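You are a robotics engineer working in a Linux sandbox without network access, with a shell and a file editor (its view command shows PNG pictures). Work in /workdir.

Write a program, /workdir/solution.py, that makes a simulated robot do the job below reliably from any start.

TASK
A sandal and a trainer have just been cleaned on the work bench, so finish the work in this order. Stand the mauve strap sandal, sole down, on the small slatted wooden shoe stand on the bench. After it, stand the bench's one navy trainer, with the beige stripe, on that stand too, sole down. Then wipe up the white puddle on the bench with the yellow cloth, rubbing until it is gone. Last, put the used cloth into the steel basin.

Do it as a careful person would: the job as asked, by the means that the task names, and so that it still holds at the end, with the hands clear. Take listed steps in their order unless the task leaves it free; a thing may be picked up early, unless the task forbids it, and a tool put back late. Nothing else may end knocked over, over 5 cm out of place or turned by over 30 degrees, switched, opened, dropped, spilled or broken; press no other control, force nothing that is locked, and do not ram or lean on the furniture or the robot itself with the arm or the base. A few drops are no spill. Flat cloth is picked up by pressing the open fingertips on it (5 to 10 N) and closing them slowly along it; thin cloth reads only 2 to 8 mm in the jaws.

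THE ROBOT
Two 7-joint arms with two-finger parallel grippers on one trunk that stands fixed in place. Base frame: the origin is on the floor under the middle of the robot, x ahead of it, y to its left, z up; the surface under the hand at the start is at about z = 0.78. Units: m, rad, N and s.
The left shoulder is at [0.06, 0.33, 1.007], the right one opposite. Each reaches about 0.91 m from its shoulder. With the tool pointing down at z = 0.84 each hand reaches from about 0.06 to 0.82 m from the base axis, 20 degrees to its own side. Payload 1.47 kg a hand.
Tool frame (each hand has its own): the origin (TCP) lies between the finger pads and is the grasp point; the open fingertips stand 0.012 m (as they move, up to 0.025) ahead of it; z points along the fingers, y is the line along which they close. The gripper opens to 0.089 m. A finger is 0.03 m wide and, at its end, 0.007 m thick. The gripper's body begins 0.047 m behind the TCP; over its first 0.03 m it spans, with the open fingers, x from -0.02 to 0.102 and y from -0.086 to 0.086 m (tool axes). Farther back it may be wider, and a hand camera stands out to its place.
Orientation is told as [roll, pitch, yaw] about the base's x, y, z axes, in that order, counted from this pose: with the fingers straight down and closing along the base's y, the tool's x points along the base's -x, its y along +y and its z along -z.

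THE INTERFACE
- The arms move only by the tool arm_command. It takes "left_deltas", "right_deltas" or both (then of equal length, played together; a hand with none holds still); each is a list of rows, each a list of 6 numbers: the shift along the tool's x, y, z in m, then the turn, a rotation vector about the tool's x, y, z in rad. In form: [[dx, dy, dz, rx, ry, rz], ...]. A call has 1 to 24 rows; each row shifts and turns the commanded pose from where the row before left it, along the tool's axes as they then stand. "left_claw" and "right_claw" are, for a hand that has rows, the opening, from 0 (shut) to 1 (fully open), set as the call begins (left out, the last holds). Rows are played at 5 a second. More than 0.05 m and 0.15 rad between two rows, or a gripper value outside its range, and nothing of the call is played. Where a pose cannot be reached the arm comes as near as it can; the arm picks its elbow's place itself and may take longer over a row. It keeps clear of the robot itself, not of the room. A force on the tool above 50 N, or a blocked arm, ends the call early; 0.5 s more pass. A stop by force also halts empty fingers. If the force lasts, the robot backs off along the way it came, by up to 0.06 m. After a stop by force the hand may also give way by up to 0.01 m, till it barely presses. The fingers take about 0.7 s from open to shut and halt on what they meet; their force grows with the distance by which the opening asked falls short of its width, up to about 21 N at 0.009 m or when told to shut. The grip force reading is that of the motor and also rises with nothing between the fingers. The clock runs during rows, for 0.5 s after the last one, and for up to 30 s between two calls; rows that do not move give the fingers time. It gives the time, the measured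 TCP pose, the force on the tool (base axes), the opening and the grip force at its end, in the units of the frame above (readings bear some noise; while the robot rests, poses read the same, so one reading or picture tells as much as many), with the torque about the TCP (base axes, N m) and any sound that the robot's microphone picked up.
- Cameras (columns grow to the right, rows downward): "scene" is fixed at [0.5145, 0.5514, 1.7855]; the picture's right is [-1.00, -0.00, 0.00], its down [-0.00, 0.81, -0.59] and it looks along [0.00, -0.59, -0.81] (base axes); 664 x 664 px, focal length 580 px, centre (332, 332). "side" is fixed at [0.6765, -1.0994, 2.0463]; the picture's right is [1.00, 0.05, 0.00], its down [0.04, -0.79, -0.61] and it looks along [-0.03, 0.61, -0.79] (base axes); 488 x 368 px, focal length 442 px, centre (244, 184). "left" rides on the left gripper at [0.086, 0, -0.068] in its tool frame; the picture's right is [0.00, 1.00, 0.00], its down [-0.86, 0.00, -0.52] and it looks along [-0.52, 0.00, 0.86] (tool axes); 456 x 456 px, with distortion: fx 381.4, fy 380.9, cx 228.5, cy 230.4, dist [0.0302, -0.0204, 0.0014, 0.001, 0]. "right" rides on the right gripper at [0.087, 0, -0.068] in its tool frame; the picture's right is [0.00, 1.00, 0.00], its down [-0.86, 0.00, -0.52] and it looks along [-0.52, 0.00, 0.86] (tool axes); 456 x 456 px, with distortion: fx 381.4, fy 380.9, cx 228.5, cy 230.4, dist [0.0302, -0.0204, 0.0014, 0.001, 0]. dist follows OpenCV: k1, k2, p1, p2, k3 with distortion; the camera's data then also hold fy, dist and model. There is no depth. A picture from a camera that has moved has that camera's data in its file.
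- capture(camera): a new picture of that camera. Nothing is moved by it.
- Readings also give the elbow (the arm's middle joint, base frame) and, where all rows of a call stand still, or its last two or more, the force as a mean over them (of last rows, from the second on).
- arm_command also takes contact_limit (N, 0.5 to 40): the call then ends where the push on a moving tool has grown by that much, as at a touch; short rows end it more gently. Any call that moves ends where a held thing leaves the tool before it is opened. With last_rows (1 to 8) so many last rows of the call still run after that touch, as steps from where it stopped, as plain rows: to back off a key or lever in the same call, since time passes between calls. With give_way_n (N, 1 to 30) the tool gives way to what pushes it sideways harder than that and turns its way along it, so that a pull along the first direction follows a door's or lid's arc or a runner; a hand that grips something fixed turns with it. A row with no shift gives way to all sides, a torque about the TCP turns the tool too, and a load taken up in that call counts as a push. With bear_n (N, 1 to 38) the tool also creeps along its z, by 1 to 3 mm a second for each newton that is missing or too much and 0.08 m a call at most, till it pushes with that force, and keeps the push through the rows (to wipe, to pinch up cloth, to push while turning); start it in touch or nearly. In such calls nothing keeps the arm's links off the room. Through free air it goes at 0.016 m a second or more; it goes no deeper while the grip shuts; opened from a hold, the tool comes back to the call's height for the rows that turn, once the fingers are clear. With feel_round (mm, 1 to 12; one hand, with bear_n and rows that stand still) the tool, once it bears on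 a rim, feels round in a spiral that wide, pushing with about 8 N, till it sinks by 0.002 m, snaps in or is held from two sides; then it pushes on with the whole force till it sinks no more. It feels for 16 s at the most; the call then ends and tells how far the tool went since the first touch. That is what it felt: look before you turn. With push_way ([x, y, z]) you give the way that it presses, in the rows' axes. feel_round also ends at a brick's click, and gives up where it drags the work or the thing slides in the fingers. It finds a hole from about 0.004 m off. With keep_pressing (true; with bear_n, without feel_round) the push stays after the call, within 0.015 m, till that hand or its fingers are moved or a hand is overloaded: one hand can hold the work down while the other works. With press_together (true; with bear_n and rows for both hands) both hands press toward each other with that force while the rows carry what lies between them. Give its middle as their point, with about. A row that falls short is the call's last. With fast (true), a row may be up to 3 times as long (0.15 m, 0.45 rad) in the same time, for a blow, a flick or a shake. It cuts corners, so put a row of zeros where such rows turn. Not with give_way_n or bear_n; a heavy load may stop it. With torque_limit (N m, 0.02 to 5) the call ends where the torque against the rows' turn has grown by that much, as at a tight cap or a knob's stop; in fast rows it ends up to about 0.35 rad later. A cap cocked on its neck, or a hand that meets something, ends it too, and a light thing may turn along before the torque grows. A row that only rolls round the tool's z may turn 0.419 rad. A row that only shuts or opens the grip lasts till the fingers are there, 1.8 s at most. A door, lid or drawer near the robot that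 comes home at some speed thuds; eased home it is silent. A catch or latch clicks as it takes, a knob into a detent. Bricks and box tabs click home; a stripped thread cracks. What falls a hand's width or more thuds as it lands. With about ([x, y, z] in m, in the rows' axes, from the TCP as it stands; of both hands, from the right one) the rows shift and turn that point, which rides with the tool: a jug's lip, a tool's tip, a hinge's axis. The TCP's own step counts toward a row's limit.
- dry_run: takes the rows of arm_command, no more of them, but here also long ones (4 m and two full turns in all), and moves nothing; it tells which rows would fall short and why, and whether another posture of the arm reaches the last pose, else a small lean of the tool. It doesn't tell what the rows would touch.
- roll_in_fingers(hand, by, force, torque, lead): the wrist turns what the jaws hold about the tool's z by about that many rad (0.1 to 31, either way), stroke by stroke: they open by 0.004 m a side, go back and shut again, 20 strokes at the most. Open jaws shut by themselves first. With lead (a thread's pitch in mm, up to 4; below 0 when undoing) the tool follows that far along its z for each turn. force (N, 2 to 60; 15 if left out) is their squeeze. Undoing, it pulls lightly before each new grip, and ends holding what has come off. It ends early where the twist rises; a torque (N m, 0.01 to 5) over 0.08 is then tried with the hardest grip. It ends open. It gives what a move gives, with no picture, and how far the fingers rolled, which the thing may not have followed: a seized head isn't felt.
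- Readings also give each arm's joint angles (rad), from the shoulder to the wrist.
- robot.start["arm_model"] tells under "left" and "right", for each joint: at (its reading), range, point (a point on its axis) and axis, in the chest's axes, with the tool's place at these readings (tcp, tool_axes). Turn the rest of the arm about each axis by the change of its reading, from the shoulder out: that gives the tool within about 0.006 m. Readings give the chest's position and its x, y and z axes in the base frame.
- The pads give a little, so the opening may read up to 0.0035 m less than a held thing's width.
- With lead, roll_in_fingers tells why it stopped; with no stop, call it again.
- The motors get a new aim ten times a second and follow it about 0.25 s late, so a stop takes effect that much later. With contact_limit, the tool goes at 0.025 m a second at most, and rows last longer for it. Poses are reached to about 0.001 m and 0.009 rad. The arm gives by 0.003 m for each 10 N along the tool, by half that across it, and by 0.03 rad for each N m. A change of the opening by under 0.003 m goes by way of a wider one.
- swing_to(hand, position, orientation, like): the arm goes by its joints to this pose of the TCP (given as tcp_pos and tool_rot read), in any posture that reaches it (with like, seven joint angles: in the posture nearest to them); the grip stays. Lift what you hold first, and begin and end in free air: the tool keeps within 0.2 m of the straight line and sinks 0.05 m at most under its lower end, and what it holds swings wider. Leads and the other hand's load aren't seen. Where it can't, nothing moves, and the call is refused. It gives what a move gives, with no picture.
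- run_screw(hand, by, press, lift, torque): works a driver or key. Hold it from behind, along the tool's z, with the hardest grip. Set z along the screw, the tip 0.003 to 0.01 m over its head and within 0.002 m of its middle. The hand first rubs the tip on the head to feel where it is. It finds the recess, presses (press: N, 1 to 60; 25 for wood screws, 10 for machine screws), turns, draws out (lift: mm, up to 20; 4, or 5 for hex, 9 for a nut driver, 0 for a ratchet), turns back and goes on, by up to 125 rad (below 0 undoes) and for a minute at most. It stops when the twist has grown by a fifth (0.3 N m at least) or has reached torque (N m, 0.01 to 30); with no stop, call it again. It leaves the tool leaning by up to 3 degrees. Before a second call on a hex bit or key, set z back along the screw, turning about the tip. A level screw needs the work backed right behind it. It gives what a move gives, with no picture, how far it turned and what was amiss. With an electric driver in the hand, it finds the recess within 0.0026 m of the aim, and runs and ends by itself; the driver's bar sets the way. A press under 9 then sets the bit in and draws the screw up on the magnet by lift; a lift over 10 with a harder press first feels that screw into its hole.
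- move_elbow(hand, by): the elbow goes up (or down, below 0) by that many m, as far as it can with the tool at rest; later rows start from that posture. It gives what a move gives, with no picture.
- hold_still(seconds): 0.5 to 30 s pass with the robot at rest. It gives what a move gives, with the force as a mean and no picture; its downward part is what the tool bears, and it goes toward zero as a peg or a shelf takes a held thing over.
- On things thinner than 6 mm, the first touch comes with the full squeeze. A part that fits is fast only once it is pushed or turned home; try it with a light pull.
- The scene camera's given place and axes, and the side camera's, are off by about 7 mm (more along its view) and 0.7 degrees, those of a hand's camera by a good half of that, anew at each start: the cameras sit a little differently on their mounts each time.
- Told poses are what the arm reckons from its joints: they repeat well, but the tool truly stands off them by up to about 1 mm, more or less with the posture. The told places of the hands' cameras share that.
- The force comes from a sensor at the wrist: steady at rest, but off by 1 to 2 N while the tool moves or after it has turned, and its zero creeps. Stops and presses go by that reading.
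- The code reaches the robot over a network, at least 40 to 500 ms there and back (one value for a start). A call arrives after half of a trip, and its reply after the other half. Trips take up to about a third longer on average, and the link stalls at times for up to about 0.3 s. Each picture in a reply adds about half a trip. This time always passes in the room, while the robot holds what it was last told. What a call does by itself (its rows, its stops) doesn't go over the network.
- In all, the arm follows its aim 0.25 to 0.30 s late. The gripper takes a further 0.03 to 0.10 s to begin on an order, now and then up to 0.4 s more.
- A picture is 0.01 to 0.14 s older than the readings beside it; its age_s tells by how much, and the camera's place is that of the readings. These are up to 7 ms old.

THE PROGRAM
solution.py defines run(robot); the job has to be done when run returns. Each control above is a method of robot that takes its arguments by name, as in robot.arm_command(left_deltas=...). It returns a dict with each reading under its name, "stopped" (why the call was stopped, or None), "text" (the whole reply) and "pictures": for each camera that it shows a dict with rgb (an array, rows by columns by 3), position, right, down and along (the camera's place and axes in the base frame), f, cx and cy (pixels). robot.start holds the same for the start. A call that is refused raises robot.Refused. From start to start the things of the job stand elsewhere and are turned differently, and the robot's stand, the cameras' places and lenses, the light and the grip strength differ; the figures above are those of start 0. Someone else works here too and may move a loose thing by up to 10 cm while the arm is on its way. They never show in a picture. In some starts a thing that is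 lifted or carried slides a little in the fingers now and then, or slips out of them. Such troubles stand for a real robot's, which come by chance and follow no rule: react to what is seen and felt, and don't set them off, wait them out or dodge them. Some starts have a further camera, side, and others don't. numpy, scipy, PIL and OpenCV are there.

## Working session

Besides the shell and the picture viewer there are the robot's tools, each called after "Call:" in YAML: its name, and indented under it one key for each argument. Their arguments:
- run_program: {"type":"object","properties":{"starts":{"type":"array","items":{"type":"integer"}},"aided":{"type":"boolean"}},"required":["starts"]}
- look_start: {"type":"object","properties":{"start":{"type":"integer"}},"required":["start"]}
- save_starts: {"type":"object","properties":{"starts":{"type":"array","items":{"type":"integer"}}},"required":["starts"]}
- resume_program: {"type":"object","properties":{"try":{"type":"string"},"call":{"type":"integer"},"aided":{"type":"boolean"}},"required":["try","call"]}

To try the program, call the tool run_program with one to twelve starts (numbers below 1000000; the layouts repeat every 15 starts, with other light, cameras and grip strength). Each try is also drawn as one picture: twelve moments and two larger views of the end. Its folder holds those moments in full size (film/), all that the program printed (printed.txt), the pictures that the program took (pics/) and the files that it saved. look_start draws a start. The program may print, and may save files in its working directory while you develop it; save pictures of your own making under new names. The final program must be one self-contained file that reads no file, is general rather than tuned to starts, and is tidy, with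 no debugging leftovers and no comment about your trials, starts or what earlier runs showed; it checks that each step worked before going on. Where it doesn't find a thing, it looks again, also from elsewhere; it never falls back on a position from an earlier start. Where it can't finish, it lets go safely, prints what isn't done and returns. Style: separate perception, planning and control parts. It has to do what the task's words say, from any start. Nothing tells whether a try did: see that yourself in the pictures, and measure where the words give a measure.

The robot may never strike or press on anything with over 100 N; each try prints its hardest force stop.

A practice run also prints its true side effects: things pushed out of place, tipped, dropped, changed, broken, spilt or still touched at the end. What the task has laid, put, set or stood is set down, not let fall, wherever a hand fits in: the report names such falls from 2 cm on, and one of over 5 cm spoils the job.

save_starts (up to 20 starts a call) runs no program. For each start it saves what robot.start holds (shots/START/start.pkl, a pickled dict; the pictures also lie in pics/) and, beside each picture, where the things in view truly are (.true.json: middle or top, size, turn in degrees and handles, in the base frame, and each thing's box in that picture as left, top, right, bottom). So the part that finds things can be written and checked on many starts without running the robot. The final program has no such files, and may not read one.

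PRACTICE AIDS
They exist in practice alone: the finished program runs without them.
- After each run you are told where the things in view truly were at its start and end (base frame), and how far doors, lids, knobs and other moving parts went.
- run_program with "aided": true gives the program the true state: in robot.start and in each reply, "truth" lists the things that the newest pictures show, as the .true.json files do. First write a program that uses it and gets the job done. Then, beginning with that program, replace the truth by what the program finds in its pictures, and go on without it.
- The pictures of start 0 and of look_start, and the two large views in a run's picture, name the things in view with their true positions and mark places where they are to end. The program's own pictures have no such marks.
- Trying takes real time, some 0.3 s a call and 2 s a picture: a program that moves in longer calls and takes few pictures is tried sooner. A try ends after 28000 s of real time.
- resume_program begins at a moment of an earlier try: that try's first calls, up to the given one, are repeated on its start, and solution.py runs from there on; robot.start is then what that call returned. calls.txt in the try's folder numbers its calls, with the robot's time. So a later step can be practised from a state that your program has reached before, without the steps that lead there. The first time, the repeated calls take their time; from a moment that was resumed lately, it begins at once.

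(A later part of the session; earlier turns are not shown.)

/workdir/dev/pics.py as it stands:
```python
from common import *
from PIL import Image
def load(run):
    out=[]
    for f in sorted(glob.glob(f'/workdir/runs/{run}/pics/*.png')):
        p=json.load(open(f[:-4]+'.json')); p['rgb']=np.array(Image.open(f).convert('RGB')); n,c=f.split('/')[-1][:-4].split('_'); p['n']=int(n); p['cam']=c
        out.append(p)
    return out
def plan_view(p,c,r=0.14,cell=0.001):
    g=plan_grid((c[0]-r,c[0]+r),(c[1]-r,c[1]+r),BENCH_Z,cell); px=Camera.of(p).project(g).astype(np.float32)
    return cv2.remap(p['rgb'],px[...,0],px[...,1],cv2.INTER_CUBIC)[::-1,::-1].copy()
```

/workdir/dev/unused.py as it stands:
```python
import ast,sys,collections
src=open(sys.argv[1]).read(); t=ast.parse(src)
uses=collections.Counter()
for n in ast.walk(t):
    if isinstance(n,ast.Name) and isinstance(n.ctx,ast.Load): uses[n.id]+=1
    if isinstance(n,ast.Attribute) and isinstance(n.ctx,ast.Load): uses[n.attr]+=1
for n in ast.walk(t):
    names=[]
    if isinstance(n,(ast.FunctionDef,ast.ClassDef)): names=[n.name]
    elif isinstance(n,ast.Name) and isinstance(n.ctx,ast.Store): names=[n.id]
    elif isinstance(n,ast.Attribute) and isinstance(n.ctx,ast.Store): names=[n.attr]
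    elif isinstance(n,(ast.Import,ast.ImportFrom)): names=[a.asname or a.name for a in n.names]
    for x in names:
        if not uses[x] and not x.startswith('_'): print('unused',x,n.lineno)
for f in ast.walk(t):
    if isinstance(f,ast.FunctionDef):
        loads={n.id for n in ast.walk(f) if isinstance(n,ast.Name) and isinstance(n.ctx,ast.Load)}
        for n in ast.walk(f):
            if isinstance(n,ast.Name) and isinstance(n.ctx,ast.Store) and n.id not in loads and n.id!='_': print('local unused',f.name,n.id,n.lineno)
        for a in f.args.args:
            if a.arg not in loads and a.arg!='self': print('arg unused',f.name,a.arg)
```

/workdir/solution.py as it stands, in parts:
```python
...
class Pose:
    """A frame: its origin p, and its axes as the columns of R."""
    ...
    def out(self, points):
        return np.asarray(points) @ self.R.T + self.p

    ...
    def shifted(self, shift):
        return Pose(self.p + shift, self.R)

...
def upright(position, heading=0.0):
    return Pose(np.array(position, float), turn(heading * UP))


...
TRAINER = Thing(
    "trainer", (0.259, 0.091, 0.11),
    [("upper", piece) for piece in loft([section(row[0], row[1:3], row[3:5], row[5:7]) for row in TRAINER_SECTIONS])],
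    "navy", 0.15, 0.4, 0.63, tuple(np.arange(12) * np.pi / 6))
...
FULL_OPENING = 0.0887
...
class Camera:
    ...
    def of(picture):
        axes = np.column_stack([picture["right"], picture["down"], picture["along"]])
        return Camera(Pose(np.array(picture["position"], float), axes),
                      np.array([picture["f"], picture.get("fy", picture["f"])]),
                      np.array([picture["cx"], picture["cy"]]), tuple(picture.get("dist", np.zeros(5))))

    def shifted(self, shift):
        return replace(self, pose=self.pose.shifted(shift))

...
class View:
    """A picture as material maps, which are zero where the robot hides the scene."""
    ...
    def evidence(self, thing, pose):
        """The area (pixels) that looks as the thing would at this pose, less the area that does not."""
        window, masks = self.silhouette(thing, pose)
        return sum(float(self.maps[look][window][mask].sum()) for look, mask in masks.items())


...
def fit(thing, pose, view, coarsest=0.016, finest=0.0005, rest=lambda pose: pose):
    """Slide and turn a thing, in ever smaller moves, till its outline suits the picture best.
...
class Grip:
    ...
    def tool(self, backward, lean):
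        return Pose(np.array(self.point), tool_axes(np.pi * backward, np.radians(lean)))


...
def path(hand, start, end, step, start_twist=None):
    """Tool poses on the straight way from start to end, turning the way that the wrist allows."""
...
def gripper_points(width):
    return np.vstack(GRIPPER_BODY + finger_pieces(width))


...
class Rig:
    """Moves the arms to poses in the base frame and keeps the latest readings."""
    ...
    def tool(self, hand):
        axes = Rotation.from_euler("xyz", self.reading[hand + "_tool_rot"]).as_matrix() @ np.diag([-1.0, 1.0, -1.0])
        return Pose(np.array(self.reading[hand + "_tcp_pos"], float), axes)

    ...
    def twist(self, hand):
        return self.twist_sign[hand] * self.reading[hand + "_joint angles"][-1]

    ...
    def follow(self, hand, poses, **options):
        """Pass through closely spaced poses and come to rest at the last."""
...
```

View /workdir/view/retries028.png

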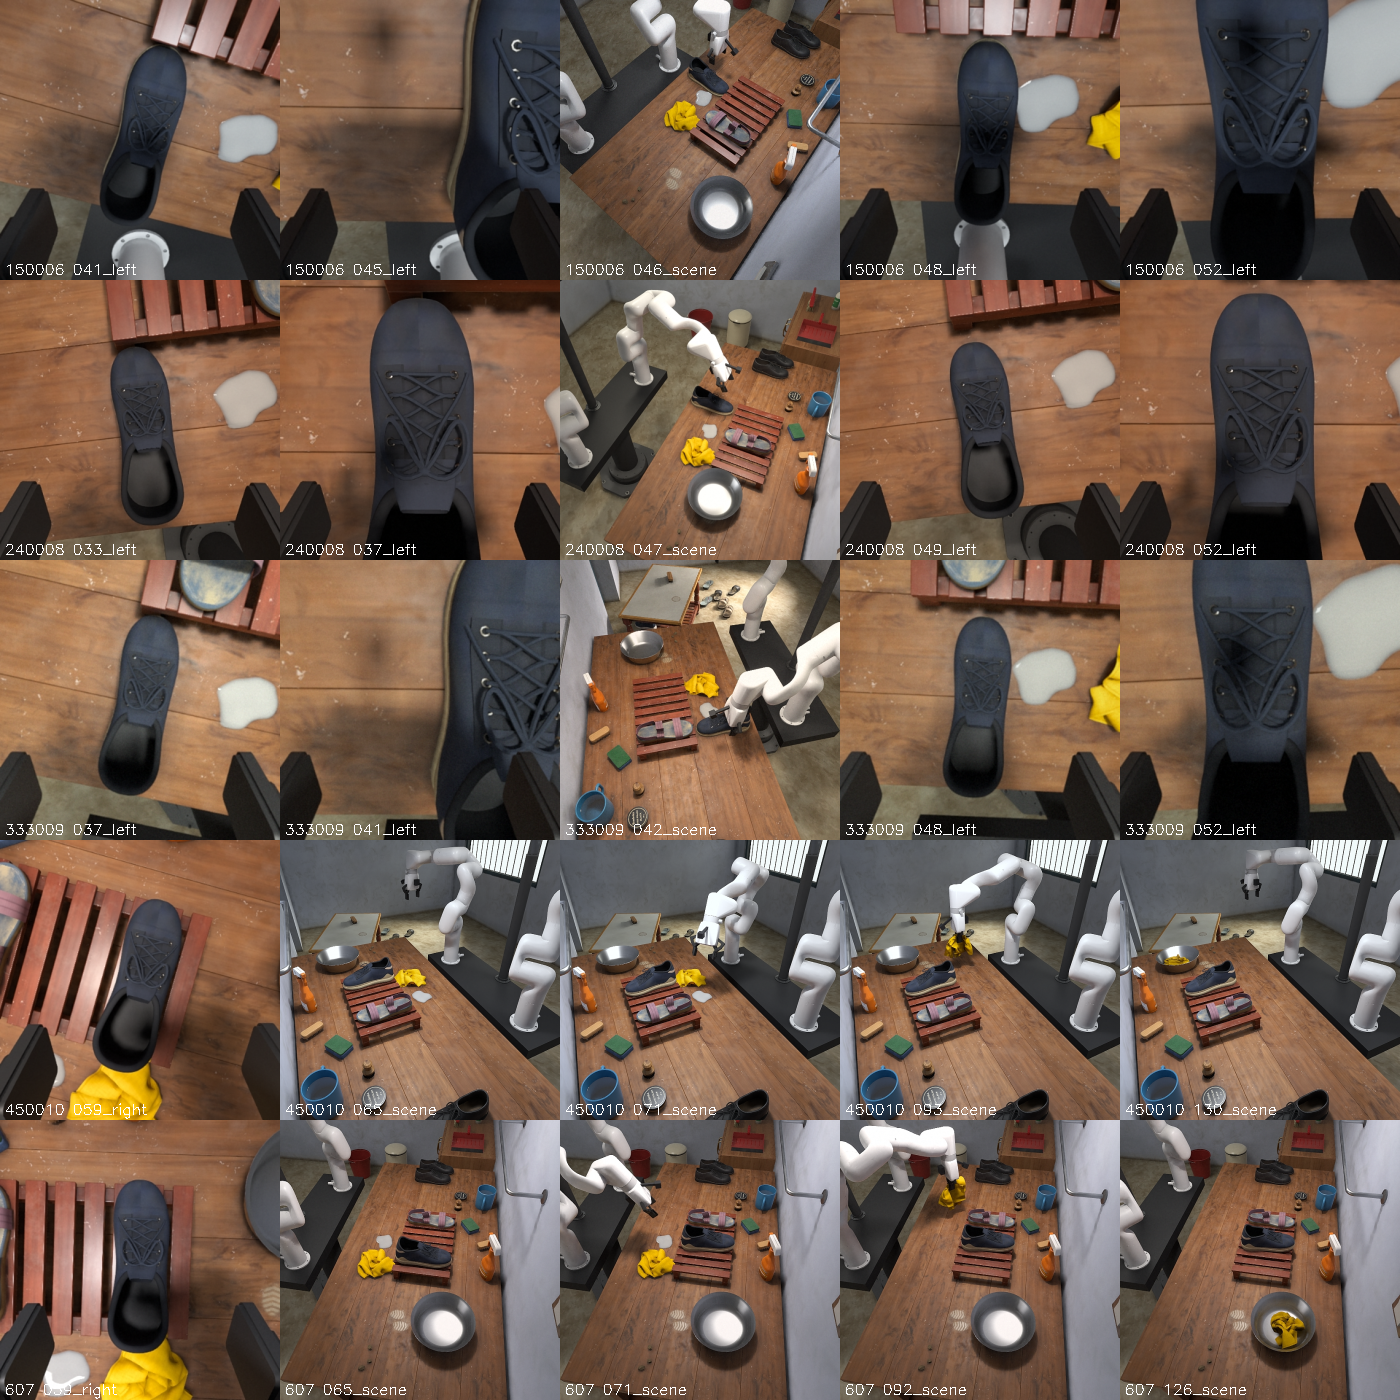

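```bash
cd /workdir; cat > dev/t21.py <<'EOF'
from data import *
for s,run,hand_pic,p0 in ((450010,'028_start450010','059_right',(0.657,-0.155)),(607,'020_start607','059_right',(0.705,-0.304))):
    L=load(run); names=[os.path.basename(f)[:-4] for f in sorted(glob.glob(f'runs/{run}/pics/*.png'))]
    pose=upright((*p0,0.846),0.0)
    for n,p in zip(names,L):
        if int(n[:3])<59: continue
        cam=Camera.of(p)
        if p['cam']=='scene':
            v=View(p['rgb'],cam,[]); c=[fit(TRAINER,pose.shifted(np.array([0,dy,0])),v) for dy in (0,0.04,0.08)]
            b=max(c,key=lambda q:v.evidence(TRAINER,q)); print(s,n,'trainer',np.round(b.p,3),round(np.degrees(b.heading)))
        elif int(n[:3])<80:
            x=-0.86*cam.pose.R[:,1]-0.52*cam.pose.R[:,2]; z=-0.52*cam.pose.R[:,1]+0.86*cam.pose.R[:,2]
            print(s,n,'   TCP',np.round(cam.pose.p-0.087*x+0.068*z,3))
EOF
python3 dev/t21.py; md5sum solution.py; python3 dev/unused.py solution.py; grep -nE "open\(|pickle|imread|truth|note\(" solution.py; grep -n "#" solution.py
```

```text
450010 059_right    TCP [ 0.624 -0.169  1.134]
450010 062_scene trainer [ 0.68  -0.133  0.846] 1
450010 063_scene trainer [ 0.68  -0.133  0.846] 1
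450010 064_scene trainer [ 0.68  -0.133  0.846] 1
450010 065_scene trainer [ 0.68  -0.133  0.846] 1
450010 067_right    TCP [ 0.721 -0.472  1.039]
450010 070_right    TCP [ 0.413 -0.026  1.007]
450010 071_scene trainer [ 0.679 -0.091  0.846] 6
450010 073_right    TCP [ 0.423 -0.175  1.022]
450010 077_right    TCP [ 0.425 -0.179  0.899]
450010 093_scene trainer [ 0.679 -0.091  0.846] 6
450010 106_scene trainer [ 0.679 -0.091  0.846] 6
450010 118_scene trainer [ 0.679 -0.091  0.846] 6
450010 120_scene trainer [ 0.679 -0.091  0.846] 6
450010 129_scene trainer [ 0.679 -0.091  0.846] 6
450010 130_scene trainer [ 0.679 -0.091  0.846] 6
607 059_right    TCP [ 0.675 -0.308  1.134]
607 062_scene trainer [ 0.714 -0.314  0.846] 0
607 063_scene trainer [ 0.714 -0.314  0.846] -1
607 064_scene trainer [ 0.714 -0.314  0.846] 0
607 065_scene trainer [ 0.714 -0.314  0.846] -1
607 067_right    TCP [ 0.771 -0.582  1.035]
607 070_right    TCP [ 0.454 -0.176  1.008]
607 071_scene trainer [ 0.724 -0.222  0.846] 6
607 073_right    TCP [ 0.464 -0.336  1.023]
607 077_right    TCP [ 0.475 -0.329  0.9  ]
607 092_scene trainer [ 0.724 -0.222  0.846] 6
607 102_scene trainer [ 0.724 -0.222  0.846] 6
607 113_scene trainer [ 0.724 -0.222  0.846] 6
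607 116_scene trainer [ 0.721 -0.224  0.846] 8
607 125_scene trainer [ 0.724 -0.222  0.846] 6
607 126_scene trainer [ 0.724 -0.222  0.846] 6
2f47f432ed60cc8c4d73e39c05745267  solution.py
unused run 1505
28:# ======================================================================== geometry
102:# ======================================================================== models of the things
103:#
104:# A thing's frame has its origin under its middle, z up and x along it (a shoe's toe is at +x).
105:# Its shape is a list of convex pieces, each with the look it has in a picture.
152:# The instep strap stays folded once it has been pinched.
155:# x, then the upper's half width and height at the welt, at its shoulder and at its top
238:# ======================================================================== perception
653:# ======================================================================== planning
999:# ======================================================================== control
1104:# ======================================================================== the job
1122:    # ---- keeping track of the things
1234:    # ---- the shoes
1340:    # ---- the cloth
1484:    # ---- the end
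```

```bash
cd /workdir; sed -n 44,60p runs/020_start607/calls.txt | tr '\n' ';'; echo; python3 - <<'EOF'
import json
for n in ('067_right','070_right'):
    j=json.load(open(f'/workdir/runs/020_start607/pics/{n}.json')); print(n,{k:j[k] for k in ('position','right','down','along')})
EOF
grep -c capture runs/020_start607/calls.txt; grep -n capture runs/020_start607/calls.txt | cut -d' ' -f1 | tr '\n' ' '
```

```text
44 115.4 s capture;45 119.9 s arm_command;46 120.3 s capture;47 121.1 s capture;48 122.0 s capture;49 123.0 s capture;50 127.4 s arm_command;51 127.9 s capture;52 133.4 s arm_command;53 133.8 s capture;54 134.7 s capture;55 137.4 s arm_command;56 137.8 s capture;57 141.9 s arm_command;58 144.1 s arm_command;59 144.5 s capture;60 145.9 s arm_command;
067_right {'position': [0.7995, -0.592, 1.1417], 'right': [-0.3339, -0.9427, 0.0001], 'down': [-0.9393, 0.3327, -0.0839], 'along': [0.0791, -0.0281, -0.9965]}
070_right {'position': [0.492, -0.1602, 1.1109], 'right': [0.3658, -0.9307, 0.004], 'down': [-0.9306, -0.3656, 0.0183], 'along': [-0.0156, -0.0105, -0.9998]}
30
5:5 6:6 8:8 9:9 12:12 15:15 21:21 26:26 27:27 30:30 33:33 39:39 44:44 46:46 47:47 48:48 49:49 51:51 53:53 54:54 56:56 59:59 70:70 78:78 87:87 90:90 96:96 98:98 99:99 101:101 
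```

```bash
cd /workdir; cp dev/clean_v4.py solution.py; cat >> solution.py <<'EOF'


def run(robot):
    rig = Rig(robot)
    right, down, along = map(np.array, ([0.3658, -0.9307, 0.004], [-0.9306, -0.3656, 0.0183], [-0.0156, -0.0105, -0.9998]))
    R = Rotation.from_matrix(np.column_stack([-0.855 * down - 0.518 * along, right, -0.518 * down + 0.855 * along])).as_matrix()
    target = Pose(np.array([0.454, -0.176, 1.01]), R)
    poses = path("right", rig.aim["right"], target, 0.045, rig.twist("right"))
    for i in range(0, len(poses), 2):
        rig.follow("right", poses[i:i + 2], contact_limit=1.5)
        shot = robot.capture(camera="scene")
        t = [x for x in shot.get("truth", []) if x["name"] == "navy trainer"]
        low = rig.tool("right").out(gripper_points(FULL_OPENING))[:, 2].min()
        print(rig.reading["right_tcp_pos"], "lowest", round(low, 3), "F", rig.reading["right_contact_force"],
              (rig.reading["stopped"] or "")[:30], t and (t[0]["centre"], t[0]["yaw"], t[0].get("foot_top_z")))
EOF
```

```text
(no output)
```

Call:
resume_program:
  try: "020_start607"
  call: 51
  aided: true

```text
start 607: the program ran to its end; ended at 160 s after 12 calls; force stops 0; side effects: none; picture: runs/029_start607/film.png
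truly, at the start (base frame, m): mauve sandal middle [0.616, 0.183, 0.798], turned -99.0 degrees; slatted shoe stand top [0.707, -0.175, 0.846], turned -90.0 degrees; navy trainer middle [0.45, 0.01, 0.836], turned -90.0 degrees; yellow cloth middle [0.475, -0.325, 0.796], its own corners [[0.395, -0.31, 0.781], [0.469, -0.379, 0.78], [0.572, -0.362, 0.815], [0.449, -0.277, 0.802]], 21% lying open; steel basin middle [0.828, -0.595, 0.819], turned -131.0 degrees; black school shoe middle [0.661, 0.437, 0.822], turned -89.0 degrees; black school shoe middle [0.672, 0.551, 0.823], turned -87.0 degrees; slatted shoe stand middle [0.707, -0.175, 0.813], turned -90.0 degrees; sandal heel strap middle [0.534, 0.199, 0.818], its own corners [[0.582, 0.229, 0.807], [0.571, 0.153, 0.807], [0.571, 0.153, 0.829], [0.582, 0.229, 0.829]], 23% lying open; sandal instep strap middle [0.596, 0.195, 0.843], its own corners [[0.586, 0.229, 0.804], [0.574, 0.153, 0.804], [0.604, 0.148, 0.804], [0.616, 0.224, 0.804]], 52% lying open
truly, at the end (base frame, m): mauve sandal middle [0.711, -0.046, 0.864], turned -87.0 degrees; slatted shoe stand top [0.707, -0.175, 0.846], turned -90.0 degrees; navy trainer middle [0.717, -0.212, 0.902], turned -84.0 degrees; yellow cloth middle [0.475, -0.325, 0.796], its own corners [[0.395, -0.31, 0.781], [0.469, -0.379, 0.78], [0.572, -0.362, 0.815], [0.449, -0.277, 0.802]], 21% lying open; steel basin middle [0.828, -0.595, 0.819], turned -131.0 degrees; sandal heel strap middle [0.627, -0.049, 0.884], its own corners [[0.668, -0.008, 0.873], [0.672, -0.084, 0.873], [0.672, -0.084, 0.895], [0.668, -0.008, 0.895]], 26% lying open; sandal instep strap middle [0.685, -0.046, 0.885], its own corners [[0.672, -0.007, 0.87], [0.676, -0.084, 0.87], [0.706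, -0.083, 0.87], [0.702, -0.006, 0.87]], 51% lying open; slatted shoe stand middle [0.707, -0.175, 0.813], turned -90.0 degrees; sandal toe strap middle [0.766, -0.043, 0.88], its own corners [[0.747, 0.004, 0.852], [0.752, -0.091, 0.852], [0.784, -0.09, 0.852], [0.779, 0.005, 0.852]], 72% lying open
truly, parts that move: small spray bottle trigger turns from 0 (shut) to 20 (open) degrees: -0 at the start, -0 to -0 on the way, -0 at the end; light switch rocker turns from -7 (shut) to 7 (open) degrees: 7 at the start, 7 to 7 on the way, 7 at the end
[0.7184, -0.5144, 1.0331] lowest 1.014 F [0.4, 0.4, 0.1]  ([0.709, -0.304, 0.902], -90.0, [0.846, 0.959])
[0.6652, -0.4462, 1.028] lowest 1.008 F [0.2, -0.3, 0.0]  ([0.709, -0.304, 0.902], -90.0, [0.846, 0.959])
[0.6125, -0.3791, 1.0237] lowest 1.004 F [-0.1, 0.2, 0.1]  ([0.709, -0.304, 0.902], -90.0, [0.846, 0.959])
[0.5594, -0.3114, 1.0195] lowest 1.0 F [0.1, 0.0, 0.1]  ([0.717, -0.212, 0.902], -84.0, [0.846, 0.959])
[0.5065, -0.2444, 1.015] lowest 0.996 F [0.1, -0.1, -0.2]  ([0.717, -0.212, 0.902], -84.0, [0.846, 0.959])
[0.4534, -0.1768, 1.011] lowest 0.992 F [-0.2, 0.1, 0.0]  ([0.717, -0.212, 0.902], -84.0, [0.846, 0.959])
```

```bash
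cd /workdir; cp dev/clean_v4.py solution.py; md5sum solution.py
```

```text
2f47f432ed60cc8c4d73e39c05745267  solution.py
```

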